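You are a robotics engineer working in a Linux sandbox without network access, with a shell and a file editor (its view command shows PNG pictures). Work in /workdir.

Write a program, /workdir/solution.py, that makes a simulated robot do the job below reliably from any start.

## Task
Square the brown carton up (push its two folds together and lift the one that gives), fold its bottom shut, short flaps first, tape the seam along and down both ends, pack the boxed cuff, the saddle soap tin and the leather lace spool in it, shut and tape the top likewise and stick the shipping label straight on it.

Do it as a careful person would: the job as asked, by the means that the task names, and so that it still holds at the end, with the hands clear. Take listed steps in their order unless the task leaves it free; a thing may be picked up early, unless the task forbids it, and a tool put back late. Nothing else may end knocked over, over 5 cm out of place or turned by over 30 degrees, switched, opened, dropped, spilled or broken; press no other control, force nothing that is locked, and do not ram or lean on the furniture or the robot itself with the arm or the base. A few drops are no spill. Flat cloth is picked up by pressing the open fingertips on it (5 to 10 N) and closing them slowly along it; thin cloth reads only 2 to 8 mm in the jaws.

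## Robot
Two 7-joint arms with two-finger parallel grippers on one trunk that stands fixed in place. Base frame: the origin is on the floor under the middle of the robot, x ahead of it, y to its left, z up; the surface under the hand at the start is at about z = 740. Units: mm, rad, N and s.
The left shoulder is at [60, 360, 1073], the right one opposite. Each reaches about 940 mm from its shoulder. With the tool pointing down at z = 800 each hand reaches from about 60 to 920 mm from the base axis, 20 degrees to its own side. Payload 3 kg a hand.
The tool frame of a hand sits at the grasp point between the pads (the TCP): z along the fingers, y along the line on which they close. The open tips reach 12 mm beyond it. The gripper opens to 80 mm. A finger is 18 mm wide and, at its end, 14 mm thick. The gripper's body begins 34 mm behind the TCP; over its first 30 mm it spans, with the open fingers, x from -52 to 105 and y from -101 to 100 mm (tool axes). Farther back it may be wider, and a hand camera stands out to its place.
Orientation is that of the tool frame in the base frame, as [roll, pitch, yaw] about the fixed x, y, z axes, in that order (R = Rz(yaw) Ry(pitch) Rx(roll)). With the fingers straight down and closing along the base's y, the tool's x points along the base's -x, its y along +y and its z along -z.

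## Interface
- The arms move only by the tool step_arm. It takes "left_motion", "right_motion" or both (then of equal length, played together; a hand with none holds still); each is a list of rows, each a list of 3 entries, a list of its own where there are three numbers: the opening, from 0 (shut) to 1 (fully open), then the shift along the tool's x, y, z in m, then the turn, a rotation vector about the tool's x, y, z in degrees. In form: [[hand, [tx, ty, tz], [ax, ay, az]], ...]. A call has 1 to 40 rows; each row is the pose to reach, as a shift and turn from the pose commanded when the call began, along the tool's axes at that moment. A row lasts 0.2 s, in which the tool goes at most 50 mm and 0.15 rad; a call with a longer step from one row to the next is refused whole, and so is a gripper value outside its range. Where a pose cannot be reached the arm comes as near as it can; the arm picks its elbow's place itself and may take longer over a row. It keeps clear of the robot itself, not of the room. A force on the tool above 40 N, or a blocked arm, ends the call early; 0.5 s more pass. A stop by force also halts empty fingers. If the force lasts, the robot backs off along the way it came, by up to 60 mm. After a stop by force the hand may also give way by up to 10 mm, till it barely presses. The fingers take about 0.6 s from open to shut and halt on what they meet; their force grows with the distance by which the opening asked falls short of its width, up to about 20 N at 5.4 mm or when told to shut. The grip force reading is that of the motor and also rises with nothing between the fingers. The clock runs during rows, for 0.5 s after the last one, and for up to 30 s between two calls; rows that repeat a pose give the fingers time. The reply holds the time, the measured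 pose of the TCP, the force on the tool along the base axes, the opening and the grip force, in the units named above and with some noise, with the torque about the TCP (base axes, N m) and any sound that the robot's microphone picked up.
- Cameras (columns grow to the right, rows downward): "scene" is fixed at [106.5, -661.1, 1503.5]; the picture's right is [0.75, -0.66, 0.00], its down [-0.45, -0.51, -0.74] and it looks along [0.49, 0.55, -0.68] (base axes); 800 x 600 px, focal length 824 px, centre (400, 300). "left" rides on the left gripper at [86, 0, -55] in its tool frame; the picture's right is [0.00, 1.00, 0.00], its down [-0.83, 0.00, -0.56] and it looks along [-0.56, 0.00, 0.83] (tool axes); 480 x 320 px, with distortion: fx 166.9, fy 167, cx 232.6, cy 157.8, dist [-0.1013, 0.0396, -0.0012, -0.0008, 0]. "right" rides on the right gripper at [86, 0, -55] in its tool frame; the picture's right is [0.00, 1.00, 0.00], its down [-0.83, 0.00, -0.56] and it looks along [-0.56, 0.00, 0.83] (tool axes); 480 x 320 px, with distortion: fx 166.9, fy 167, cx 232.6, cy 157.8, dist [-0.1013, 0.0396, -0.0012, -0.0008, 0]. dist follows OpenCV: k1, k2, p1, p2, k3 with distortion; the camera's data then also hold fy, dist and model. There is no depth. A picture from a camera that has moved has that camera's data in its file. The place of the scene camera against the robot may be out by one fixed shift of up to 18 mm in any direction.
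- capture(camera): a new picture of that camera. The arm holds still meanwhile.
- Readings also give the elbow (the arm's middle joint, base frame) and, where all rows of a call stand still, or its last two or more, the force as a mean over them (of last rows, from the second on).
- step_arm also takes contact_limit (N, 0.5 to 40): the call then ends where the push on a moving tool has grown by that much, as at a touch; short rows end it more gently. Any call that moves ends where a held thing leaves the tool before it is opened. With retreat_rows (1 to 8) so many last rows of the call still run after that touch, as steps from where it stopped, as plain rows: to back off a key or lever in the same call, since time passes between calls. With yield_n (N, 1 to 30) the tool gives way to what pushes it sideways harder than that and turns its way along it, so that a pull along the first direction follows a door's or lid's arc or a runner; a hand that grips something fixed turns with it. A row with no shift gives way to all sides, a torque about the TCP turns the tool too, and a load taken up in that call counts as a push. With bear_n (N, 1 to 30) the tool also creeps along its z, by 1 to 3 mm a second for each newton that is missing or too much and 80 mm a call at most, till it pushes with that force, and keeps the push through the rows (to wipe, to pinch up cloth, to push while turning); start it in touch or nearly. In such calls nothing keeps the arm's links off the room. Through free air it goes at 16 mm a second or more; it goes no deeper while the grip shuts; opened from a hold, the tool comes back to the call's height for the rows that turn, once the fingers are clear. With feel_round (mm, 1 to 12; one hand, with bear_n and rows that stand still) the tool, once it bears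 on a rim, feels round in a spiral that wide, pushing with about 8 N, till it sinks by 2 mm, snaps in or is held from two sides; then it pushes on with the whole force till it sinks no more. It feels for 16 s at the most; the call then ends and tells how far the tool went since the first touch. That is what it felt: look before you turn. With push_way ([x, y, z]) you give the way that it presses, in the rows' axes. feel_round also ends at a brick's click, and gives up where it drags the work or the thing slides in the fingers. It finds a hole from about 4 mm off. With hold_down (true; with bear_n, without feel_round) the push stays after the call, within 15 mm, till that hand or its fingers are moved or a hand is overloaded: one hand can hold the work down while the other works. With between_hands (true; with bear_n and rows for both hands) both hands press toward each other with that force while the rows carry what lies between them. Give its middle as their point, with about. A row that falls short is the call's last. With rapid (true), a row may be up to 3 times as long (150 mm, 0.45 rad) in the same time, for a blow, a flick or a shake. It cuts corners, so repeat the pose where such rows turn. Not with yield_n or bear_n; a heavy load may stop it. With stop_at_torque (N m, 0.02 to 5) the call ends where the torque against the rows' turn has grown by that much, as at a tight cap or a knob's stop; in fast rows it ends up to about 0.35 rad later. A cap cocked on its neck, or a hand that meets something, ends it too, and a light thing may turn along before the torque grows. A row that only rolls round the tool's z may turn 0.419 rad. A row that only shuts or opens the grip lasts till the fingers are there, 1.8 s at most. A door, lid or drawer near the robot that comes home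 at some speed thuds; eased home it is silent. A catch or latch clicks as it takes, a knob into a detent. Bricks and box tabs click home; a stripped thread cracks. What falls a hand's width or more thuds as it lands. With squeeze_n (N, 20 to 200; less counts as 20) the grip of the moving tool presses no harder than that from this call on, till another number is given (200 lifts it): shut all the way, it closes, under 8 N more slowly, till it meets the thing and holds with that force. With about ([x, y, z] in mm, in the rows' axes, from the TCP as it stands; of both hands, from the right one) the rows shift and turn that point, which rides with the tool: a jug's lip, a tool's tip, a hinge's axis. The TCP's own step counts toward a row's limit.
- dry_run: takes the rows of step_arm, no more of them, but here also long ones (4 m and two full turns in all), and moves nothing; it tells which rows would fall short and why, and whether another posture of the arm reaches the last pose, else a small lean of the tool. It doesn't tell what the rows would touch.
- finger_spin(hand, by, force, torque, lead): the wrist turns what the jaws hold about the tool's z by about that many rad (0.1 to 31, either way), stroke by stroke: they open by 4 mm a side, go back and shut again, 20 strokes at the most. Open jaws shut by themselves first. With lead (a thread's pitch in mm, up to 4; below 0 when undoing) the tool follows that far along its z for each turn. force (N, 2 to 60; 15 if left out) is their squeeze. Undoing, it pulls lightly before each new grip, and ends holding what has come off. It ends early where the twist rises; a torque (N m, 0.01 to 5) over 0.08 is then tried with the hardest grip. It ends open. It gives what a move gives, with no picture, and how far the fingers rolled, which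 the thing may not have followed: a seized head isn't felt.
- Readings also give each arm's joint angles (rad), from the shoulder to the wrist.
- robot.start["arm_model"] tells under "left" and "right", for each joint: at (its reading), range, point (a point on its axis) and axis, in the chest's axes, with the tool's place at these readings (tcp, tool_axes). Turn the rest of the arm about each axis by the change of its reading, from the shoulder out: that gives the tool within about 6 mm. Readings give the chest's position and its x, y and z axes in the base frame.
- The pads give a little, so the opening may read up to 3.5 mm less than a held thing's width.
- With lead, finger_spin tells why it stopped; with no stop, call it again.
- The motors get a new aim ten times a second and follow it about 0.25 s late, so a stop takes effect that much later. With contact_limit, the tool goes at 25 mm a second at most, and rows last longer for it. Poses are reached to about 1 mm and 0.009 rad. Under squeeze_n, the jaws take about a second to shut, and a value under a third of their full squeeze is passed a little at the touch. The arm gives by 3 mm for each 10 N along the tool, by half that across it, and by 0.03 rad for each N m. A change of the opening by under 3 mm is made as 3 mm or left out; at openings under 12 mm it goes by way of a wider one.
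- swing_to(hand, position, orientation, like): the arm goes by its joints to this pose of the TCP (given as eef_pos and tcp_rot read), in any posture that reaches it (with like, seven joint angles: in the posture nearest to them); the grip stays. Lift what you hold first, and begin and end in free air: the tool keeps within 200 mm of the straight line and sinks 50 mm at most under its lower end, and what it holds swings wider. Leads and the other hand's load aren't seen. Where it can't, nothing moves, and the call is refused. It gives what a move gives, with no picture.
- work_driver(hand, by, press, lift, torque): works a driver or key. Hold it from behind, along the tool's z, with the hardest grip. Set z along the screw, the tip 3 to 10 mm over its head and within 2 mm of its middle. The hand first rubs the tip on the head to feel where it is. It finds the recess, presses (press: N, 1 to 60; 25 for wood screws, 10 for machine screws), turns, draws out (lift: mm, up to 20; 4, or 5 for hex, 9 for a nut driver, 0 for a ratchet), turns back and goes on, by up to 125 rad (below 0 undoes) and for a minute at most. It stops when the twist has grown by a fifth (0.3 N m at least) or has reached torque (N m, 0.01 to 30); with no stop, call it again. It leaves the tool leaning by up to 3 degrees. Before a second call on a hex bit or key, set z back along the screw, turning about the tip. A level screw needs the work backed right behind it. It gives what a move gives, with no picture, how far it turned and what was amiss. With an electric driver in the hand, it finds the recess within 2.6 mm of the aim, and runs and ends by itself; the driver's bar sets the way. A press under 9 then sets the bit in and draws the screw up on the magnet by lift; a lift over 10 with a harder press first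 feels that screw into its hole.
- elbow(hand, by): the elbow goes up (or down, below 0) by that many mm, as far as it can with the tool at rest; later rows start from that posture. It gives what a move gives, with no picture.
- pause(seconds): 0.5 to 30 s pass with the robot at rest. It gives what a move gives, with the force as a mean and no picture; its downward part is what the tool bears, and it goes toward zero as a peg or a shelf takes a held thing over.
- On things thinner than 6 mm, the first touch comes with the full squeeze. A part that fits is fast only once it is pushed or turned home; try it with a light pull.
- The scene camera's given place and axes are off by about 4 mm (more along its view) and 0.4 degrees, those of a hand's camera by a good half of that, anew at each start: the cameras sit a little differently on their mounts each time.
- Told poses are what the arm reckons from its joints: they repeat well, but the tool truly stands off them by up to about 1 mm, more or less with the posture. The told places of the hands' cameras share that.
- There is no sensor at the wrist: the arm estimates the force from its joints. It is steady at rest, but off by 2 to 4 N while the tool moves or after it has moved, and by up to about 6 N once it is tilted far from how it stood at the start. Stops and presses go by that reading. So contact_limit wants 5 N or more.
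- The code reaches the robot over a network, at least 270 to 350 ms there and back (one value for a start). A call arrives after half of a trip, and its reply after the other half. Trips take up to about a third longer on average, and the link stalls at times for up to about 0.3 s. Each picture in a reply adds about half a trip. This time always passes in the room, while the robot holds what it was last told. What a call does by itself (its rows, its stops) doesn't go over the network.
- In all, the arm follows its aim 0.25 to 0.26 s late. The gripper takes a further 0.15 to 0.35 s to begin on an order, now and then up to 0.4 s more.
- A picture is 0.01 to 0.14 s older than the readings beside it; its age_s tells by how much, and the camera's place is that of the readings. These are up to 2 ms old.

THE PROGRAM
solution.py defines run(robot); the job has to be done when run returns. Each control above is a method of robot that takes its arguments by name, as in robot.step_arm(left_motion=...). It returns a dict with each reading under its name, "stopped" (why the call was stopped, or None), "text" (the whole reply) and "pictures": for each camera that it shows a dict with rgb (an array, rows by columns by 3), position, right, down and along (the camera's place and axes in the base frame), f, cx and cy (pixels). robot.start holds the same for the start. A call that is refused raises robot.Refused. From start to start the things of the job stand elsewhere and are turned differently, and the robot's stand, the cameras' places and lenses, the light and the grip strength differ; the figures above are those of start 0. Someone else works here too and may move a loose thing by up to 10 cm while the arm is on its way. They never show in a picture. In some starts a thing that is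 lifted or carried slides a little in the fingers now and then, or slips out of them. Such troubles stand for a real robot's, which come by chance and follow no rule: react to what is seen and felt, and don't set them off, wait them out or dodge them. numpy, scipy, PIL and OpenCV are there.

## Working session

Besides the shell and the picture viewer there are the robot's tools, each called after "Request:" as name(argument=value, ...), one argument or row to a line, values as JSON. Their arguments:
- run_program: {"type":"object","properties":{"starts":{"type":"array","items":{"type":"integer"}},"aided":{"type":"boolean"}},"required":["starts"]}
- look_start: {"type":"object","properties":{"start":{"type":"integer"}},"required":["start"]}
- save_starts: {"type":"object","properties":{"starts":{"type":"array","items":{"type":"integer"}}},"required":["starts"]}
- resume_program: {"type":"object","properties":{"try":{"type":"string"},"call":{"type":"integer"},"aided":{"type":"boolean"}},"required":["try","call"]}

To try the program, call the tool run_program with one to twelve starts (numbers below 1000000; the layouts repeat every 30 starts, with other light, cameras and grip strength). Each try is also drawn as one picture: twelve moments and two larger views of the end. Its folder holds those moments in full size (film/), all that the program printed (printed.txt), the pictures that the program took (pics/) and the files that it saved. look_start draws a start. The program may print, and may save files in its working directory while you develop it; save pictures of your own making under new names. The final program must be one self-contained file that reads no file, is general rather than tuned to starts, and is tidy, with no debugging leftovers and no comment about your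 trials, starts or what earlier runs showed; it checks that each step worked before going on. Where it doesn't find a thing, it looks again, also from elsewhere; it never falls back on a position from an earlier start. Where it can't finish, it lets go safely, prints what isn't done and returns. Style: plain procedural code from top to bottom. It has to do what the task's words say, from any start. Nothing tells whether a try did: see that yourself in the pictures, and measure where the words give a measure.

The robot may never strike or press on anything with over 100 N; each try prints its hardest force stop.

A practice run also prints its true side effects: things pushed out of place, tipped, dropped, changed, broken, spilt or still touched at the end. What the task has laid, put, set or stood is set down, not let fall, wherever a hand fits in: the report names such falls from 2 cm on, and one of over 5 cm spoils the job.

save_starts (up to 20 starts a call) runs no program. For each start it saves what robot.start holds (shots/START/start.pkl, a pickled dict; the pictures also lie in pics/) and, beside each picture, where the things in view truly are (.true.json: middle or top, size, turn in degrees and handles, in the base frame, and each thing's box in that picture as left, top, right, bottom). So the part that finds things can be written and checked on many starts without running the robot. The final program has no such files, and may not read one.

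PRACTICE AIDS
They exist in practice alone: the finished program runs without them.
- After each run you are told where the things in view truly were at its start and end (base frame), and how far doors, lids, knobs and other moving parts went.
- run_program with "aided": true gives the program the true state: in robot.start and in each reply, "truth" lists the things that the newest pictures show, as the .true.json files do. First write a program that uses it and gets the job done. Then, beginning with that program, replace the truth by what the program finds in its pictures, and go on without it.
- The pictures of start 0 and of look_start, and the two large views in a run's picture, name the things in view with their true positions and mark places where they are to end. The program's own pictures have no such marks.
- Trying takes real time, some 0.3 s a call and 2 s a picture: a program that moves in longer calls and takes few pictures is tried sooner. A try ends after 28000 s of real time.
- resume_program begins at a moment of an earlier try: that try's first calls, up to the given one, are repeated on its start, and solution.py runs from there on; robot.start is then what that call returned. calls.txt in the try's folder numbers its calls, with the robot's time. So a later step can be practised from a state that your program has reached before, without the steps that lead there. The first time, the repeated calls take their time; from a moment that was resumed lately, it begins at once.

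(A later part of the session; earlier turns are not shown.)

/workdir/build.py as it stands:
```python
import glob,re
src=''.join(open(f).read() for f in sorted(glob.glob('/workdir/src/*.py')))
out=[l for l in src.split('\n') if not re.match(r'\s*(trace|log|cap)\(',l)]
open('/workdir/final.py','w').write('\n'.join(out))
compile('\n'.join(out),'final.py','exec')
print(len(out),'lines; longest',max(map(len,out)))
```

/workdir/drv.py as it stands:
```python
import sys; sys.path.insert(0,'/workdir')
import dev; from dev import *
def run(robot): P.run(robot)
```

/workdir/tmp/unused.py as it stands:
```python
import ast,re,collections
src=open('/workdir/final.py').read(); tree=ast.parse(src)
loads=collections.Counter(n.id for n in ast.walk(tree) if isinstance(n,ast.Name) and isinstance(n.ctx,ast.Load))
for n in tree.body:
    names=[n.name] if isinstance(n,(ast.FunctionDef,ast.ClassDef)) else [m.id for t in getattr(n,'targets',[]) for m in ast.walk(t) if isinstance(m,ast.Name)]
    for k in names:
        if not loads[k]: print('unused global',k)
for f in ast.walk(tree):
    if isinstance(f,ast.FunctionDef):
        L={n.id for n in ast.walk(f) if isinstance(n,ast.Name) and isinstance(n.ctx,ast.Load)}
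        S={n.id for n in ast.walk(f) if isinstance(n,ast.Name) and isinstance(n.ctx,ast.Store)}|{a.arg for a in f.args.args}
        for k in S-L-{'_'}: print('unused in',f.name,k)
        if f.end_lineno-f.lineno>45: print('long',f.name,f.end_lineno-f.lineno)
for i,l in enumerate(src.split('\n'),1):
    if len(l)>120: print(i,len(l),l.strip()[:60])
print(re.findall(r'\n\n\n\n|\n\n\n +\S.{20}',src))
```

```bash
cd /workdir; grep -v cramped runs/123_start320/log.txt | cut -c1-170
```

```text
[1273] droop true -0.3 x 56.7 ff 21.8 out 0.4 seen [ 1.4 -6.6]
[1273] (np.float64(1.3760475055659498), np.float64(-6.551354015597951))
[1277] down: L e=[0, 0, 0] F=[1, -1, -1] g=80.0 R e=[0, 0, 0] F=[-2, 1, -4] g=22.1 
[1281] see gun [ 430. -419.] 91.3 err [2.3 3.2] -0.7 
[1287] droop true -0.4 x 57.4 ff 20.7 out 20.6 seen [ 2.3 15.3]
[1289] droop true -0.1 x 57.1 ff 21.2 out 20.2 seen [ 2.3 16.1]
[1302] droop true 1.9 x 57.0 ff 20.7 out 19.6 seen [ 0.8 14. ]
[1304] droop true 1.8 x 57.0 ff 21.1 out 20.1 seen [ 0.8 14. ]
[1306] droop true 1.8 x 57.1 ff 20.8 out 20.0 seen [ 1.1 14.3]
[1329] carry None
[1331] see gun [ 432. -420.] 91.2 err [2.4 1.4] -0.8 
[1331] handy [ 429. -398.  740.] 91.59261221131398 from [ 429. -418.  740.]
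[1338] see gun [ 432. -421.] 91.5 err [1.5 0.2] -0.5 
[1344] roll force 11.2
[1349] see gun [ 430. -401.] 91.6 err [1.2 0. ] -0.4 
[1355] see gun [ 430. -399.] 91.6 err [1.4 1.7] -0.4 
[1363] droop true 0.1 x 54.9 ff 21.5 out 0.1 seen [ 1.4 -7.7]
[1365] droop true 0.8 x 55.9 ff 20.9 out 0.2 seen [ 2.  -6.9]
[1378] droop true 0.8 x 55.3 ff 21.0 out -0.3 seen [-0.2 -9.4]
[1378] droop -0.2
[1390] held: L e=[1, -2, 5] F=[-3, 1, 11] g=31.7 R e=[0, 0, 0] F=[-2, 1, -3] g=22.1 
[1396] roll 1 0 give 1.1: R e=[2, -1, 1] F=[3, 2, -3] g=22.5 rip
[1398] roll 1 2.5 give 1.1: R e=[2, -1, 1] F=[4, 3, -3] g=23.0 
[1400] roll 1 5 give 0.5: R e=[2, 0, 1] F=[3, 3, -3] g=23.2 
[1403] roll 1 6.5 give 1.3: R e=[2, 0, 1] F=[3, 3, -4] g=23.5 
[1407] roll 1 9.0 give 1.0: R e=[2, 0, 1] F=[3, 2, -4] g=23.7 rip, rip
[1411] roll 1 11.5 give 0.6: R e=[3, -1, 1] F=[2, 3, -6] g=23.9 rip
[1416] roll 1 8 give 3.4: R e=[1, 0, 3] F=[0, 3, 6] g=22.1 rip
[1420] roll 1 65 give 4.3: R e=[2, 0, 4] F=[4, 3, 5] g=22.1 rip, rip
[1452] set()
[1465] top [0.93 0.89]
[1465] box 0 [0.92 0.89]
[1465] see box [488. 178.] -0.0 err [-1.6 -3. ] -0.0 btf=90 bw=92 ftf=90 ltf=91 lw=88 rtf=92 rw=88
[1465] True
[1465] handy [ 429. -398.  740.] 91.59261221131398 from [ 429. -418.  740.]
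[1472] see gun [ 431. -396.] 91.4 err [1.2 0.7] 0.4 
[1477] see gun [ 431. -394.] 91.2 err [1.4 2.9] 0.2 
[1485] droop true 0.1 x 55.9 ff 21.4 out 0.2 seen [ 1.1 -7.8]
[1487] droop true 0.1 x 56.4 ff 21.1 out 0.6 seen [ 1.8 -6.7]
[1501] droop true 2.4 x 56.5 ff 20.7 out -0.2 seen [ 2.2 -8.9]
[1501] droop 2.2
[1513] held: L e=[-1, -1, 5] F=[-5, 0, 13] g=32.0 R e=[0, 0, 0] F=[-2, 3, -2] g=22.1 snap
[1520] roll 1 0 give 0.3: R e=[2, 0, 0] F=[4, 2, -3] g=23.0 rip
[1523] roll 1 1.5 give -0.6: R e=[1, 0, -1] F=[2, 3, -5] g=23.0 rip
[1527] roll 1 8 give 1.2: R e=[0, 0, 1] F=[-1, 2, 5] g=22.1 rip
[1531] roll 1 65 give 2.1: R e=[1, 1, 2] F=[2, 3, 6] g=22.1 rip, rip
[1555] roll 1 160 give 1.2: R e=[1, 0, 1] F=[0, 3, 3] g=22.3 rip, rip, rip rip, rip, rip, rip
[1569] roll -1 1 give 0.1: R e=[-2, 0, 0] F=[-7, 2, -2] g=22.8 rip, rip, rip
[1572] roll -1 1 give 0.2: R e=[-2, 0, 0] F=[-6, 1, -1] g=22.8 rip
[1578] roll -1 40 give -0.2: R e=[0, 0, 0] F=[0, 2, -3] g=22.8 snap
[1613] {'far end', 'far edge', 'near end'}
[1626] top [0.89 0.86]
[1626] box 0 [0.89 0.88]
[1626] see box [488. 179.] 0.0 err [-2.  -2.6] -0.3 btf=90 bw=92 ftf=90 ltf=91 lw=88 rtf=92 rw=88
[1630] seam [0.5 0.5 0.6 0.6 0.7 0.7 0.7 0.8 0.8 0.8 0.8 0.8 0.8 0.8 0.7 0.7 0.6 0.5
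 0.4]
[1630] True 0
```

```bash
cd /workdir; python build.py; python tmp/unused.py; cp drv.py solution.py
```

```text
1691 lines; longest 120
long tape_seam 69
[]
```

Request:
run_program(
  starts=[400,401,402,403,404,405,406,407,408,409,410,411],
  aided=true,
)

```text
start 400: the program ran to its end; ended at 1093 s after 493 calls; force stops 0; side effects: none; picture: runs/124_start400/film.png
truly, at the start (base frame, mm): brown carton middle [528.0, -77.0, 742.0], turned -108.0 degrees; boxed cuff middle [355.0, 134.0, 758.0], turned 90.0 degrees; brown carton inside top [486.0, -62.0, 818.0], turned -108.0 degrees; saddle soap tin middle [514.0, 161.0, 753.0], turned -1.0 degrees; leather lace spool middle [530.0, 363.0, 758.0], turned -140.0 degrees; shipping label middle [606.0, -406.0, 815.0], turned -94.0 degrees; brown carton back top flap middle [565.0, -247.0, 751.0], turned to 0.0 degrees (shut 90.0, open 0.0); label feeder middle [632.0, -408.0, 777.0], turned -94.0 degrees; brown carton back wall middle [480.0, -219.0, 751.0], turned to 178.0 degrees (shut 90.0, open 0.0); red tape gun middle [402.0, -480.0, 769.0], turned 68.0 degrees; brown carton back bottom flap middle [396.0, -191.0, 751.0], turned to 0.0 degrees (shut 90.0, open 0.0); brown carton front top flap middle [612.0, -105.0, 742.0], turned to 0.0 degrees (shut 90.0, open 0.0); brown carton left top flap middle [618.0, -75.0, 748.0], turned to 0.0 degrees (shut 90.0, open 0.0); brown carton left wall middle [537.0, -48.0, 748.0], turned to 2.0 degrees (shut 90.0, open 0.0); card bundle middle [790.0, 325.0, 761.0], turned -90.0 degrees; carton leaflet middle [814.0, -89.0, 873.0], turned -89.0 degrees
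truly, at the end (base frame, mm): brown carton middle [493.0, -5.0, 792.0], turned 178.0 degrees; boxed cuff middle [492.0, 57.0, 762.0], turned -91.0 degrees; brown carton inside top [495.0, 72.0, 748.0], turned 178.0 degrees; saddle soap tin middle [494.0, 29.0, 793.0], turned 88.0 degrees; leather lace spool middle [458.0, 344.0, 765.0], turned 91.0 degrees; shipping label middle [606.0, -406.0, 815.0], turned -94.0 degrees; brown carton back top flap middle [492.0, 172.0, 873.0], turned to -38.5 degrees (shut 90.0, open 0.0); red tape gun middle [400.0, -485.0, 769.0], turned 69.0 degrees; label feeder middle [632.0, -408.0, 777.0], turned -94.0 degrees; brown carton right top flap middle [386.0, 75.0, 877.0], turned to 0.0 degrees (shut 90.0, open 0.0); brown carton back wall middle [492.0, 149.0, 792.0], turned to 92.5 degrees (shut 90.0, open 0.0); brown carton left top flap middle [600.0, 69.0, 877.0], turned to -1.5 degrees (shut 90.0, open 0.0); brown carton front top flap middle [492.0, -28.0, 873.0], turned to -37.9 degrees (shut 90.0, open 0.0)
truly, parts that move: brown carton back top flap turns from 90 (shut) to 0 (open) degrees: 0 at the start, -67.8 to 2 on the way, -38.5 at the end; brown carton back wall turns from 90 (shut) to 0 (open) degrees: 178 at the start, 45 to 178 on the way, 92.5 at the end; brown carton back bottom flap turns from 90 (shut) to 0 (open) degrees: 0 at the start, -0.4 to 90.4 on the way, 90 at the end; brown carton front top flap turns from 90 (shut) to 0 (open) degrees: 0 at the start, -66.8 to 1.4 on the way, -37.9 at the end; brown carton left top flap turns from 90 (shut) to 0 (open) degrees: 0 at the start, -1.5 to 0 on the way, -1.5 at the end; brown carton left wall turns from 90 (shut) to 0 (open) degrees: 2 at the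 start, 2 to 135 on the way, 87.5 at the end; brown carton front bottom flap turns from 90 (shut) to 0 (open) degrees: 0 at the start, 0 to 90.4 on the way, 90.2 at the end; brown carton left bottom flap turns from 90 (shut) to 0 (open) degrees: 0 at the start, 0 to 154.8 on the way, 91.2 at the end
[951] !! ['set_down_inside:1474', 'pack_one:1525'] stopped in row 4 (left hand): the held thing left the tool; the commanded pose is now the  []
[1055] !! ['set_down_inside:1474', 'pack_one:1525'] stopped in row 8 (left hand): the held thing left the tool; the commanded pose is now the  []
[1085] !! ['stand_spool_up:887', 'find_goods:636'] stopped (left hand): the arm was blocked (forearm on something outside); the commanded pos []
[1087] !! ['stand_spool_up:887', 'find_goods:636'] stopped in row 4 (left hand): the arm was blocked (forearm on something outside); the comm []
Stopped: the leather lace spool has slipped and is lost. Not done: pack it; shut and tape its top; label it; put the tape gun back.

start 401: the program ran to its end; ended at 1440 s after 627 calls; force stops 0; side effects: none; picture: runs/124_start401/film.png
truly, at the start (base frame, mm): boxed cuff middle [485.0, 183.0, 758.0], turned -171.0 degrees; brown carton inside top [486.0, 26.0, 818.0], turned -162.0 degrees; saddle soap tin middle [403.0, 265.0, 753.0], turned -158.0 degrees; leather lace spool middle [463.0, 357.0, 758.0], turned -100.0 degrees; shipping label middle [510.0, -365.0, 815.0], turned -90.0 degrees; label feeder middle [536.0, -365.0, 777.0], turned -90.0 degrees; brown carton left top flap middle [554.0, -89.0, 748.0], turned to 0.0 degrees (shut 90.0, open 0.0); brown carton front top flap middle [527.0, -102.0, 742.0], turned to 0.0 degrees (shut 90.0, open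 0.0); carton leaflet middle [769.0, -15.0, 873.0], turned -90.0 degrees; taped parcel middle [770.0, -440.0, 800.0], turned -87.0 degrees; brown carton left bottom flap middle [502.0, 73.0, 748.0], turned to 0.0 degrees (shut 90.0, open 0.0); brown carton front bottom flap middle [473.0, 68.0, 742.0], turned to 0.0 degrees (shut 90.0, open 0.0); brown carton left wall middle [528.0, -8.0, 748.0], turned to 2.0 degrees (shut 90.0, open 0.0); brown carton back top flap middle [384.0, -147.0, 751.0], turned to 0.0 degrees (shut 90.0, open 0.0); card bundle middle [740.0, 425.0, 761.0], turned -90.0 degrees; brown carton back bottom flap middle [330.0, 22.0, 751.0], turned to 0.0 degrees (shut 90.0, open 0.0)
truly, at the end (base frame, mm): brown carton middle [470.0, -8.0, 792.0], turned 178.0 degrees; shipping label middle [472.0, 33.0, 845.0], turned -91.0 degrees; red tape gun middle [338.0, -381.0, 769.0], turned 90.0 degrees; label feeder middle [536.0, -365.0, 777.0], turned -90.0 degrees; brown carton back top flap middle [467.0, 107.0, 843.0], turned to 90.2 degrees (shut 90.0, open 0.0); brown carton back wall middle [468.0, 145.0, 792.0], turned to 92.5 degrees (shut 90.0, open 0.0); brown carton right top flap middle [401.0, 72.0, 837.0], turned to 92.7 degrees (shut 90.0, open 0.0); brown carton left top flap middle [538.0, 65.0, 838.0], turned to 91.0 degrees (shut 90.0, open 0.0); brown carton right wall middle [362.0, 72.0, 792.0], turned to 87.5 degrees (shut 90.0, open 0.0); brown carton front top flap middle [471.0, 30.0, 843.0], turned to 90.3 degrees (shut 90.0, open 0.0)
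truly, parts that move: brown carton left top flap turns from 90 (shut) to 0 (open) degrees: 0 at the start, -0.5 to 150.2 on the way, 91 at the end; brown carton front top flap turns from 90 (shut) to 0 (open) degrees: 0 at the start, -66.9 to 90.4 on the way, 90.3 at the end; brown carton left bottom flap turns from 90 (shut) to 0 (open) degrees: 0 at the start, 0 to 151.1 on the way, 89.7 at the end; brown carton front bottom flap turns from 90 (shut) to 0 (open) degrees: 0 at the start, 0 to 90.4 on the way, 90 at the end; brown carton left wall turns from 90 (shut) to 0 (open) degrees: 2 at the start, 2 to 135 on the way, 87.5 at the end; brown carton back top flap turns from 90 (shut) to 0 (open) degrees: 0 at the start, -67.6 to 90.4 on the way, 90.2 at the end; brown carton back bottom flap turns from 90 (shut) to 0 (open) degrees: 0 at the start, -0.1 to 90.4 on the way, 90 at the end; brown carton back wall turns from 90 (shut) to 0 (open) degrees: 178 at the start, 45 to 178 on the way, 92.5 at the end
The carton is packed, taped and labelled.

start 402: the program ran to its end; ended at 1536 s after 662 calls; force stops 0; side effects: none; picture: runs/124_start402/film.png
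truly, at the start (base frame, mm): brown carton middle [381.0, 202.0, 742.0], turned -97.0 degrees; boxed cuff middle [598.0, 256.0, 758.0], turned -72.0 degrees; brown carton inside top [337.0, 207.0, 818.0], turned -97.0 degrees; saddle soap tin middle [469.0, 357.0, 753.0], turned -92.0 degrees; leather lace spool middle [321.0, 435.0, 758.0], turned 46.0 degrees; shipping label middle [454.0, -284.0, 815.0], turned -88.0 degrees; carton leaflet middle [761.0, 79.0, 873.0], turned -89.0 degrees; brown carton back top flap middle [452.0, 43.0, 751.0], turned to 0.0 degrees (shut 90.0, open 0.0); brown carton left wall middle [385.0, 232.0, 748.0], turned to 2.0 degrees (shut 90.0, open 0.0); brown carton left top flap middle [469.0, 222.0, 748.0], turned to 0.0 degrees (shut 90.0, open 0.0); brown carton left bottom flap middle [300.0, 241.0, 748.0], turned to 0.0 degrees (shut 90.0, open 0.0); brown carton back wall middle [364.0, 53.0, 751.0], turned to 178.0 degrees (shut 90.0, open 0.0); brown carton front top flap middle [469.0, 191.0, 742.0], turned to 0.0 degrees (shut 90.0, open 0.0); brown carton front bottom flap middle [293.0, 212.0, 742.0], turned to 0.0 degrees (shut 90.0, open 0.0); card bundle middle [740.0, 525.0, 761.0], turned -90.0 degrees; brown carton back bottom flap middle [276.0, 63.0, 751.0], turned to 0.0 degrees (shut 90.0, open 0.0)
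truly, at the end (base frame, mm): brown carton middle [461.0, 87.0, 792.0], turned 179.0 degrees; shipping label middle [460.0, 132.0, 845.0], turned -91.0 degrees; brown carton back top flap middle [457.0, 202.0, 843.0], turned to 90.2 degrees (shut 90.0, open 0.0); brown carton right top flap middle [391.0, 166.0, 838.0], turned to 91.8 degrees (shut 90.0, open 0.0); brown carton back wall middle [458.0, 240.0, 792.0], turned to 92.5 degrees (shut 90.0, open 0.0); label feeder middle [480.0, -283.0, 777.0], turned -88.0 degrees; red tape gun middle [321.0, -326.0, 769.0], turned 93.0 degrees; brown carton left top flap middle [528.0, 161.0, 839.0], turned to 90.4 degrees (shut 90.0, open 0.0); brown carton front top flap middle [462.0, 125.0, 843.0], turned to 90.3 degrees (shut 90.0, open 0.0); brown carton right wall middle [353.0, 165.0, 792.0], turned to 87.5 degrees (shut 90.0, open 0.0)
truly, parts that move: brown carton back top flap turns from 90 (shut) to 0 (open) degrees: 0 at the start, -68.4 to 90.4 on the way, 90.2 at the end; brown carton left wall turns from 90 (shut) to 0 (open) degrees: 2 at the start, 2 to 135 on the way, 87.5 at the end; brown carton left top flap turns from 90 (shut) to 0 (open) degrees: 0 at the start, -0.3 to 149.2 on the way, 90.4 at the end; brown carton left bottom flap turns from 90 (shut) to 0 (open) degrees: 0 at the start, 0 to 152.5 on the way, 89.7 at the end; brown carton back wall turns from 90 (shut) to 0 (open) degrees: 178 at the start, 45 to 178 on the way, 92.5 at the end; brown carton front top flap turns from 90 (shut) to 0 (open) degrees: 0 at the start, -66.5 to 90.4 on the way, 90.3 at the end; brown carton front bottom flap turns from 90 (shut) to 0 (open) degrees: 0 at the start, 0 to 90.4 on the way, 90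 at the end; brown carton back bottom flap turns from 90 (shut) to 0 (open) degrees: 0 at the start, -0.2 to 90.4 on the way, 90 at the end
[950] !! ['set_down_inside:1474', 'pack_one:1525'] stopped in row 7 (left hand): the held thing left the tool; the commanded pose is now the  []
The carton is packed, taped and labelled.

start 403: the program ran to its end; ended at 1368 s after 606 calls; force stops 0; side effects: none; picture: runs/124_start403/film.png
truly, at the start (base frame, mm): brown carton middle [410.0, 28.0, 742.0], turned -92.0 degrees; boxed cuff middle [369.0, 320.0, 758.0], turned -160.0 degrees; brown carton inside top [365.0, 30.0, 818.0], turned -92.0 degrees; saddle soap tin middle [438.0, 214.0, 753.0], turned -69.0 degrees; leather lace spool middle [495.0, 434.0, 758.0], turned -32.0 degrees; shipping label middle [591.0, -433.0, 815.0], turned -124.0 degrees; carton leaflet middle [792.0, -54.0, 873.0], turned -101.0 degrees; brown carton back top flap middle [492.0, -126.0, 751.0], turned to 0.0 degrees (shut 90.0, open 0.0); brown carton front top flap middle [498.0, 24.0, 742.0], turned to 0.0 degrees (shut 90.0, open 0.0); brown carton left top flap middle [496.0, 54.0, 748.0], turned to 0.0 degrees (shut 90.0, open 0.0); brown carton back wall middle [403.0, -122.0, 751.0], turned to 178.0 degrees (shut 90.0, open 0.0); brown carton left wall middle [411.0, 58.0, 748.0], turned to 2.0 degrees (shut 90.0, open 0.0); card bundle middle [790.0, 375.0, 761.0], turned -90.0 degrees; brown carton back bottom flap middle [315.0, -118.0, 751.0], turned to 0.0 degrees (shut 90.0, open 0.0); label feeder middle [612.0, -448.0, 777.0], turned -124.0 degrees; brown carton front bottom flap middle [321.0, 31.0, 742.0], turned to 0.0 degrees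 (shut 90.0, open 0.0)
truly, at the end (base frame, mm): brown carton middle [495.0, -5.0, 792.0], turned 180.0 degrees; shipping label middle [495.0, 39.0, 845.0], turned -90.0 degrees; red tape gun middle [396.0, -481.0, 769.0], turned 96.0 degrees; brown carton back top flap middle [489.0, 111.0, 843.0], turned to 90.2 degrees (shut 90.0, open 0.0); label feeder middle [612.0, -448.0, 777.0], turned -124.0 degrees; brown carton back wall middle [490.0, 149.0, 792.0], turned to 92.5 degrees (shut 90.0, open 0.0); brown carton right top flap middle [424.0, 74.0, 837.0], turned to 93.0 degrees (shut 90.0, open 0.0); brown carton right wall middle [385.0, 73.0, 792.0], turned to 87.5 degrees (shut 90.0, open 0.0); brown carton left top flap middle [561.0, 70.0, 838.0], turned to 91.7 degrees (shut 90.0, open 0.0); brown carton front top flap middle [495.0, 34.0, 843.0], turned to 90.3 degrees (shut 90.0, open 0.0)
truly, parts that move: brown carton back top flap turns from 90 (shut) to 0 (open) degrees: 0 at the start, -67.3 to 90.4 on the way, 90.2 at the end; brown carton front top flap turns from 90 (shut) to 0 (open) degrees: 0 at the start, -66.8 to 90.4 on the way, 90.3 at the end; brown carton left top flap turns from 90 (shut) to 0 (open) degrees: 0 at the start, -1.5 to 151.3 on the way, 91.7 at the end; brown carton back wall turns from 90 (shut) to 0 (open) degrees: 178 at the start, 45 to 178 on the way, 92.5 at the end; brown carton left wall turns from 90 (shut) to 0 (open) degrees: 2 at the start, 2 to 135 on the way, 87.5 at the end; brown carton back bottom flap turns from 90 (shut) to 0 (open) degrees: 0 at the start, -0.1 to 90.4 on the way, 90 at the end; brown carton front bottom flap turns from 90 (shut) to 0 (open) degrees: 0 at the start, 0 to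 90.4 on the way, 90 at the end; brown carton left bottom flap turns from 90 (shut) to 0 (open) degrees: 0 at the start, 0 to 153.1 on the way, 89.8 at the end
[970] !! ['rise:258', 'find_box:714'] None ['d as far as the arm can: row 4 (row 4: the arm is stretched; short by 21.0 mm and 0.0 rad)']
The carton is packed, taped and labelled.

start 404: the program ran to its end; ended at 1458 s after 640 calls; force stops 0; side effects: none; picture: runs/124_start404/film.png
truly, at the start (base frame, mm): brown carton middle [384.0, 57.0, 742.0], turned -59.0 degrees; boxed cuff middle [520.0, 318.0, 758.0], turned 78.0 degrees; brown carton inside top [346.0, 35.0, 818.0], turned -59.0 degrees; saddle soap tin middle [346.0, 279.0, 753.0], turned -157.0 degrees; leather lace spool middle [551.0, 164.0, 758.0], turned 69.0 degrees; shipping label middle [512.0, -330.0, 815.0], turned -68.0 degrees; brown carton back wall middle [461.0, -71.0, 751.0], turned to 178.0 degrees (shut 90.0, open 0.0); brown carton right wall middle [476.0, -97.0, 744.0], turned to 2.0 degrees (shut 90.0, open 0.0); brown carton back top flap middle [537.0, -26.0, 751.0], turned to 0.0 degrees (shut 90.0, open 0.0); brown carton back bottom flap middle [385.0, -117.0, 751.0], turned to 0.0 degrees (shut 90.0, open 0.0); brown carton right bottom flap middle [403.0, -141.0, 744.0], turned to -0.0 degrees (shut 90.0, open 0.0); brown carton front top flap middle [460.0, 103.0, 742.0], turned to 0.0 degrees (shut 90.0, open 0.0); card bundle middle [740.0, 425.0, 761.0], turned -90.0 degrees; brown carton left wall middle [369.0, 83.0, 748.0], turned to 2.0 degrees (shut 90.0, open 0.0); brown carton front bottom flap middle [308.0, 12.0, 742.0], turned to 0.0 degrees (shut 90.0, open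 0.0); carton leaflet middle [757.0, -13.0, 873.0], turned -96.0 degrees
truly, at the end (base frame, mm): brown carton middle [476.0, 12.0, 792.0], turned 180.0 degrees; shipping label middle [475.0, 56.0, 845.0], turned -90.0 degrees; red tape gun middle [350.0, -376.0, 769.0], turned 92.0 degrees; label feeder middle [536.0, -320.0, 777.0], turned -68.0 degrees; brown carton back top flap middle [470.0, 127.0, 843.0], turned to 90.2 degrees (shut 90.0, open 0.0); brown carton back wall middle [471.0, 165.0, 792.0], turned to 92.5 degrees (shut 90.0, open 0.0); brown carton right top flap middle [404.0, 91.0, 837.0], turned to 92.9 degrees (shut 90.0, open 0.0); brown carton left top flap middle [542.0, 86.0, 839.0], turned to 90.1 degrees (shut 90.0, open 0.0); brown carton right wall middle [366.0, 89.0, 792.0], turned to 87.5 degrees (shut 90.0, open 0.0); brown carton front top flap middle [476.0, 50.0, 843.0], turned to 90.3 degrees (shut 90.0, open 0.0)
truly, parts that move: brown carton back wall turns from 90 (shut) to 0 (open) degrees: 178 at the start, 45 to 178 on the way, 92.5 at the end; brown carton right wall turns from 90 (shut) to 0 (open) degrees: 2 at the start, 2 to 135 on the way, 87.5 at the end; brown carton back top flap turns from 90 (shut) to 0 (open) degrees: 0 at the start, -68 to 90.4 on the way, 90.2 at the end; brown carton back bottom flap turns from 90 (shut) to 0 (open) degrees: 0 at the start, -0.3 to 90.4 on the way, 90 at the end; brown carton right bottom flap turns from 90 (shut) to 0 (open) degrees: -0 at the start, -0 to 151.7 on the way, 89.7 at the end; brown carton front top flap turns from 90 (shut) to 0 (open) degrees: 0 at the start, -67 to 90.4 on the way, 90.3 at the end; brown carton left wall turns from 90 (shut) to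 0 (open) degrees: 2 at the start, 2 to 135 on the way, 87.5 at the end; brown carton front bottom flap turns from 90 (shut) to 0 (open) degrees: 0 at the start, 0 to 90.4 on the way, 90 at the end
The carton is packed, taped and labelled.

start 405: the program ran to its end; ended at 1432 s after 641 calls; force stops 0; side effects: none; picture: runs/124_start405/film.png
truly, at the start (base frame, mm): boxed cuff middle [496.0, 359.0, 758.0], turned 130.0 degrees; brown carton inside top [434.0, 93.0, 818.0], turned -90.0 degrees; saddle soap tin middle [386.0, 328.0, 753.0], turned 88.0 degrees; leather lace spool middle [618.0, 279.0, 758.0], turned 7.0 degrees; shipping label middle [524.0, -328.0, 815.0], turned -100.0 degrees; carton leaflet middle [793.0, -76.0, 873.0], turned -88.0 degrees; brown carton back top flap middle [569.0, -56.0, 751.0], turned to 0.0 degrees (shut 90.0, open 0.0); brown carton right top flap middle [565.0, -86.0, 744.0], turned to -0.0 degrees (shut 90.0, open 0.0); brown carton back wall middle [480.0, -56.0, 751.0], turned to 178.0 degrees (shut 90.0, open 0.0); brown carton right wall middle [480.0, -87.0, 744.0], turned to 2.0 degrees (shut 90.0, open 0.0); label feeder middle [549.0, -332.0, 777.0], turned -100.0 degrees; brown carton front top flap middle [568.0, 94.0, 742.0], turned to 0.0 degrees (shut 90.0, open 0.0); brown carton right bottom flap middle [395.0, -87.0, 744.0], turned to -0.0 degrees (shut 90.0, open 0.0); brown carton back bottom flap middle [391.0, -57.0, 751.0], turned to 0.0 degrees (shut 90.0, open 0.0); brown carton left top flap middle [563.0, 124.0, 748.0], turned to 0.0 degrees (shut 90.0, open 0.0); brown carton left wall middle [478.0, 124.0, 748.0], turned to 2.0 degrees (shut 90.0, open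 0.0)
truly, at the end (base frame, mm): brown carton middle [492.0, 19.0, 792.0], turned 180.0 degrees; shipping label middle [489.0, 64.0, 845.0], turned -90.0 degrees; red tape gun middle [346.0, -451.0, 769.0], turned 90.0 degrees; label feeder middle [549.0, -332.0, 777.0], turned -100.0 degrees; brown carton back top flap middle [485.0, 134.0, 843.0], turned to 90.2 degrees (shut 90.0, open 0.0); brown carton back wall middle [485.0, 172.0, 792.0], turned to 92.5 degrees (shut 90.0, open 0.0); brown carton right top flap middle [420.0, 97.0, 838.0], turned to 92.4 degrees (shut 90.0, open 0.0); brown carton left top flap middle [557.0, 94.0, 838.0], turned to 91.7 degrees (shut 90.0, open 0.0); brown carton right wall middle [382.0, 96.0, 792.0], turned to 87.5 degrees (shut 90.0, open 0.0); brown carton front top flap middle [492.0, 57.0, 843.0], turned to 90.3 degrees (shut 90.0, open 0.0)
truly, parts that move: brown carton back top flap turns from 90 (shut) to 0 (open) degrees: 0 at the start, -67.4 to 90.4 on the way, 90.2 at the end; brown carton right top flap turns from 90 (shut) to 0 (open) degrees: -0 at the start, -0.7 to 152.7 on the way, 92.4 at the end; brown carton back wall turns from 90 (shut) to 0 (open) degrees: 178 at the start, 45 to 178 on the way, 92.5 at the end; brown carton right wall turns from 90 (shut) to 0 (open) degrees: 2 at the start, 2 to 135 on the way, 87.5 at the end; brown carton front top flap turns from 90 (shut) to 0 (open) degrees: 0 at the start, -67.4 to 90.4 on the way, 90.3 at the end; brown carton right bottom flap turns from 90 (shut) to 0 (open) degrees: -0 at the start, -0 to 151.6 on the way, 89.7 at the end; brown carton back bottom flap turns from 90 (shut) to 0 (open) degrees: 0 at the start, -0.2 to 90.4 on the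 way, 90 at the end; brown carton left top flap turns from 90 (shut) to 0 (open) degrees: 0 at the start, -0.9 to 151.3 on the way, 91.7 at the end
[78] !! ['pick_up:854', 'set_aside:901'] stopped in row 4 (left hand): the held thing left the tool; the commanded pose is now the  []
The carton is packed, taped and labelled.

start 406: the program ran to its end; ended at 895 s after 394 calls; force stops 0; side effects: none; picture: runs/124_start406/film.png
truly, at the start (base frame, mm): brown carton middle [461.0, 99.0, 742.0], turned -111.0 degrees; boxed cuff middle [511.0, 311.0, 758.0], turned 58.0 degrees; brown carton inside top [420.0, 115.0, 818.0], turned -111.0 degrees; saddle soap tin middle [292.0, 333.0, 753.0], turned -70.0 degrees; leather lace spool middle [425.0, 379.0, 758.0], turned -3.0 degrees; shipping label middle [510.0, -365.0, 815.0], turned -90.0 degrees; carton leaflet middle [769.0, -15.0, 873.0], turned -90.0 degrees; brown carton front top flap middle [544.0, 67.0, 742.0], turned to 0.0 degrees (shut 90.0, open 0.0); brown carton left top flap middle [551.0, 97.0, 748.0], turned to 0.0 degrees (shut 90.0, open 0.0); brown carton back top flap middle [491.0, -73.0, 751.0], turned to 0.0 degrees (shut 90.0, open 0.0); brown carton left wall middle [472.0, 127.0, 748.0], turned to 2.0 degrees (shut 90.0, open 0.0); card bundle middle [740.0, 425.0, 761.0], turned -90.0 degrees; brown carton back wall middle [408.0, -41.0, 751.0], turned to 178.0 degrees (shut 90.0, open 0.0)
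truly, at the end (base frame, mm): brown carton middle [474.0, -17.0, 792.0], turned -180.0 degrees; boxed cuff middle [470.0, 276.0, 758.0], turned 162.0 degrees; brown carton inside top [473.0, 60.0, 748.0], turned -180.0 degrees; saddle soap tin middle [299.0, 554.0, 753.0], turned -70.0 degrees; leather lace spool middle [415.0, 566.0, 758.0], turned -24.0 degrees; shipping label middle [510.0, -365.0, 815.0], turned -90.0 degrees; brown carton back top flap middle [467.0, 159.0, 874.0], turned to -36.4 degrees (shut 90.0, open 0.0); brown carton back wall middle [467.0, 137.0, 792.0], turned to 92.5 degrees (shut 90.0, open 0.0); brown carton left top flap middle [577.0, 61.0, 877.0], turned to 0.0 degrees (shut 90.0, open 0.0); brown carton right top flap middle [363.0, 59.0, 877.0], turned to 0.0 degrees (shut 90.0, open 0.0); red tape gun middle [340.0, -374.0, 769.0], turned 86.0 degrees; label feeder middle [536.0, -365.0, 777.0], turned -90.0 degrees; brown carton left wall middle [577.0, 61.0, 792.0], turned to 87.5 degrees (shut 90.0, open 0.0); brown carton right wall middle [363.0, 60.0, 792.0], turned to 87.5 degrees (shut 90.0, open 0.0); brown carton back bottom flap middle [467.0, 99.0, 742.0], turned to 90.0 degrees (shut 90.0, open 0.0); brown carton front top flap middle [474.0, -40.0, 873.0], turned to -37.5 degrees (shut 90.0, open 0.0)
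truly, parts that move: brown carton front top flap turns from 90 (shut) to 0 (open) degrees: 0 at the start, -66.4 to 1.1 on the way, -37.5 at the end; brown carton left top flap turns from 90 (shut) to 0 (open) degrees: 0 at the start, 0 to 0 on the way, 0 at the end; brown carton back top flap turns from 90 (shut) to 0 (open) degrees: 0 at the start, -67.1 to 1.5 on the way, -36.4 at the end; brown carton left wall turns from 90 (shut) to 0 (open) degrees: 2 at the start, 2 to 135 on the way, 87.5 at the end; brown carton back wall turns from 90 (shut) to 0 (open) degrees: 178 at the start, 45 to 178 on the way, 92.5 at the end; brown carton left bottom flap turns from 90 (shut) to 0 (open) degrees: 0 at the start, 0 to 153.6 on the way, 90.3 at the end; brown carton front bottom flap turns from 90 (shut) to 0 (open) degrees: 0 at the start, 0 to 90.4 on the way, 90.2 at the end; brown carton back bottom flap turns from 90 (shut) to 0 (open) degrees: 0 at the start, -0.1 to 90.4 on the way, 90 at the end
[852] !! ['set_down_inside:1474', 'pack_one:1525'] None [' 31 (row 31: joint 5, 6 at its end (1 is at the shoulder); short by 18.0 mm and 0.105 rad)']
[858] !! ['rise:258', 'set_down_inside:1478'] None [' row 3 (row 3: joint 5, 6 at its end (1 is at the shoulder); short by 24.0 mm and 0.0 rad)']
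[860] !! ['set_down_inside:1478', 'pack_one:1525'] None ['row 3 (row 3: joint 5, 6 at its end (1 is at the shoulder); short by 11.0 mm and 0.07 rad)']
Stopped: the left hand could not get to [ 469.   57. 1080.]. Not done: pack it; shut and tape its top; label it; put the tape gun back.
[892] !! ['rise:258', 'let_go:1681'] None [' row 8 (row 8: joint 5, 6 at its end (1 is at the shoulder); short by 20.0 mm and 0.0 rad)']

start 407: the program ran to its end; ended at 1382 s after 612 calls; force stops 0; side effects: none; picture: runs/124_start407/film.png
truly, at the start (base frame, mm): brown carton middle [433.0, 187.0, 742.0], turned -69.0 degrees; boxed cuff middle [402.0, 429.0, 758.0], turned 146.0 degrees; brown carton inside top [392.0, 171.0, 818.0], turned -69.0 degrees; saddle soap tin middle [581.0, 230.0, 753.0], turned -96.0 degrees; leather lace spool middle [534.0, 462.0, 758.0], turned -5.0 degrees; shipping label middle [499.0, -350.0, 815.0], turned -59.0 degrees; carton leaflet middle [740.0, 31.0, 873.0], turned -95.0 degrees; brown carton back top flap middle [569.0, 78.0, 751.0], turned to 0.0 degrees (shut 90.0, open 0.0); brown carton back wall middle [486.0, 46.0, 751.0], turned to 178.0 degrees (shut 90.0, open 0.0); brown carton left top flap middle [502.0, 245.0, 748.0], turned to 0.0 degrees (shut 90.0, open 0.0); brown carton back bottom flap middle [403.0, 15.0, 751.0], turned to 0.0 degrees (shut 90.0, open 0.0); brown carton front top flap middle [517.0, 218.0, 742.0], turned to 0.0 degrees (shut 90.0, open 0.0); card bundle middle [740.0, 475.0, 761.0], turned -90.0 degrees; brown carton left wall middle [423.0, 215.0, 748.0], turned to 2.0 degrees (shut 90.0, open 0.0); brown carton left bottom flap middle [343.0, 185.0, 748.0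], turned to 0.0 degrees (shut 90.0, open 0.0); brown carton front bottom flap middle [350.0, 155.0, 742.0], turned to 0.0 degrees (shut 90.0, open 0.0)
truly, at the end (base frame, mm): brown carton middle [452.0, 36.0, 792.0], turned 179.0 degrees; shipping label middle [452.0, 80.0, 845.0], turned -90.0 degrees; brown carton back top flap middle [448.0, 152.0, 843.0], turned to 90.2 degrees (shut 90.0, open 0.0); label feeder middle [521.0, -337.0, 777.0], turned -59.0 degrees; brown carton back wall middle [448.0, 190.0, 792.0], turned to 92.5 degrees (shut 90.0, open 0.0); brown carton right top flap middle [381.0, 116.0, 835.0], turned to 95.5 degrees (shut 90.0, open 0.0); red tape gun middle [300.0, -265.0, 769.0], turned 91.0 degrees; brown carton left top flap middle [519.0, 110.0, 839.0], turned to 90.0 degrees (shut 90.0, open 0.0); brown carton front top flap middle [452.0, 74.0, 843.0], turned to 90.3 degrees (shut 90.0, open 0.0); brown carton right wall middle [343.0, 115.0, 792.0], turned to 87.5 degrees (shut 90.0, open 0.0); brown carton left wall middle [557.0, 111.0, 792.0], turned to 87.5 degrees (shut 90.0, open 0.0)
truly, parts that move: brown carton back top flap turns from 90 (shut) to 0 (open) degrees: 0 at the start, -68.3 to 90.4 on the way, 90.2 at the end; brown carton back wall turns from 90 (shut) to 0 (open) degrees: 178 at the start, 45 to 178 on the way, 92.5 at the end; brown carton left top flap turns from 90 (shut) to 0 (open) degrees: 0 at the start, 0 to 147.6 on the way, 90 at the end; brown carton back bottom flap turns from 90 (shut) to 0 (open) degrees: 0 at the start, -0.1 to 90.4 on the way, 90 at the end; brown carton front top flap turns from 90 (shut) to 0 (open) degrees: 0 at the start, -66.3 to 90.4 on the way, 90.3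 at the end; brown carton left wall turns from 90 (shut) to 0 (open) degrees: 2 at the start, 2 to 135 on the way, 87.5 at the end; brown carton left bottom flap turns from 90 (shut) to 0 (open) degrees: 0 at the start, 0 to 154.4 on the way, 90.6 at the end; brown carton front bottom flap turns from 90 (shut) to 0 (open) degrees: 0 at the start, 0 to 90.4 on the way, 90 at the end
The carton is packed, taped and labelled.

start 408: the program ran to its end; ended at 1458 s after 611 calls; force stops 0; side effects: none; picture: runs/124_start408/film.png
truly, at the start (base frame, mm): brown carton middle [492.0, 12.0, 742.0], turned -75.0 degrees; boxed cuff middle [311.0, 75.0, 758.0], turned 62.0 degrees; brown carton inside top [449.0, 0.0, 818.0], turned -75.0 degrees; saddle soap tin middle [502.0, 288.0, 753.0], turned 30.0 degrees; leather lace spool middle [575.0, 187.0, 758.0], turned -156.0 degrees; shipping label middle [535.0, -467.0, 815.0], turned -100.0 degrees; brown carton back wall middle [531.0, -133.0, 751.0], turned to 178.0 degrees (shut 90.0, open 0.0); brown carton left top flap middle [567.0, 63.0, 748.0], turned to 0.0 degrees (shut 90.0, open 0.0); brown carton back bottom flap middle [445.0, -156.0, 751.0], turned to 0.0 degrees (shut 90.0, open 0.0); brown carton back top flap middle [617.0, -110.0, 751.0], turned to 0.0 degrees (shut 90.0, open 0.0); brown carton left wall middle [484.0, 41.0, 748.0], turned to 2.0 degrees (shut 90.0, open 0.0); brown carton front top flap middle [578.0, 35.0, 742.0], turned to 0.0 degrees (shut 90.0, open 0.0); label feeder middle [561.0, -471.0, 777.0], turned -100.0 degrees; brown carton left bottom flap middle [402.0, 19.0, 748.0], turned to 0.0 degrees (shut 90.0, open 0.0); carton leaflet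 middle [816.0, -84.0, 873.0], turned -93.0 degrees; red tape gun middle [375.0, -460.0, 769.0], turned 86.0 degrees
truly, at the end (base frame, mm): brown carton middle [495.0, -7.0, 792.0], turned 180.0 degrees; shipping label middle [492.0, 36.0, 845.0], turned -90.0 degrees; red tape gun middle [377.0, -458.0, 769.0], turned 85.0 degrees; label feeder middle [561.0, -471.0, 777.0], turned -100.0 degrees; brown carton back top flap middle [489.0, 109.0, 843.0], turned to 90.2 degrees (shut 90.0, open 0.0); brown carton back wall middle [489.0, 147.0, 792.0], turned to 92.4 degrees (shut 90.0, open 0.0); brown carton right top flap middle [423.0, 72.0, 837.0], turned to 92.6 degrees (shut 90.0, open 0.0); brown carton right wall middle [385.0, 71.0, 792.0], turned to 87.6 degrees (shut 90.0, open 0.0); brown carton left top flap middle [560.0, 68.0, 839.0], turned to 90.1 degrees (shut 90.0, open 0.0); brown carton front top flap middle [495.0, 32.0, 843.0], turned to 90.3 degrees (shut 90.0, open 0.0)
truly, parts that move: brown carton back wall turns from 90 (shut) to 0 (open) degrees: 178 at the start, 45 to 178 on the way, 92.4 at the end; brown carton left top flap turns from 90 (shut) to 0 (open) degrees: 0 at the start, -0.3 to 148.8 on the way, 90.1 at the end; brown carton back bottom flap turns from 90 (shut) to 0 (open) degrees: 0 at the start, 0 to 90.4 on the way, 90 at the end; brown carton back top flap turns from 90 (shut) to 0 (open) degrees: 0 at the start, -66.7 to 90.3 on the way, 90.2 at the end; brown carton left wall turns from 90 (shut) to 0 (open) degrees: 2 at the start, 2 to 135 on the way, 87.6 at the end; brown carton front top flap turns from 90 (shut) to 0 (open) degrees: 0 at the start, -66.7 to 90.4 on the way, 90.3 at the end; brown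 carton left bottom flap turns from 90 (shut) to 0 (open) degrees: 0 at the start, 0 to 151 on the way, 89.7 at the end; brown carton front bottom flap turns from 90 (shut) to 0 (open) degrees: 0 at the start, 0 to 90.4 on the way, 90 at the end
[1014] !! ['rise:258', 'find_box:714'] None ['d as far as the arm can: row 4 (row 4: the arm is stretched; short by 21.0 mm and 0.0 rad)']
The carton is packed, taped and labelled.

start 409: the program ran to its end; ended at 1440 s after 637 calls; force stops 0; side effects: none; picture: runs/124_start409/film.png
truly, at the start (base frame, mm): brown carton middle [456.0, 58.0, 742.0], turned -90.0 degrees; boxed cuff middle [283.0, 268.0, 758.0], turned 1.0 degrees; brown carton inside top [411.0, 58.0, 818.0], turned -90.0 degrees; saddle soap tin middle [267.0, 171.0, 753.0], turned 80.0 degrees; leather lace spool middle [379.0, 319.0, 758.0], turned -48.0 degrees; shipping label middle [499.0, -390.0, 815.0], turned -71.0 degrees; brown carton back bottom flap middle [367.0, -92.0, 751.0], turned to 0.0 degrees (shut 90.0, open 0.0); brown carton back wall middle [455.0, -92.0, 751.0], turned to 178.0 degrees (shut 90.0, open 0.0); brown carton right bottom flap middle [370.0, -122.0, 744.0], turned to -0.0 degrees (shut 90.0, open 0.0); brown carton right wall middle [455.0, -122.0, 744.0], turned to 2.0 degrees (shut 90.0, open 0.0); card bundle middle [740.0, 375.0, 761.0], turned -90.0 degrees; brown carton back top flap middle [544.0, -92.0, 751.0], turned to 0.0 degrees (shut 90.0, open 0.0); brown carton front bottom flap middle [367.0, 58.0, 742.0], turned to 0.0 degrees (shut 90.0, open 0.0); brown carton right top flap middle [540.0, -122.0, 744.0], turned to -0.0 degrees (shut 90.0, open 0.0); brown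 carton left bottom flap middle [371.0, 88.0, 748.0], turned to 0.0 degrees (shut 90.0, open 0.0); brown carton left wall middle [456.0, 88.0, 748.0], turned to 2.0 degrees (shut 90.0, open 0.0)
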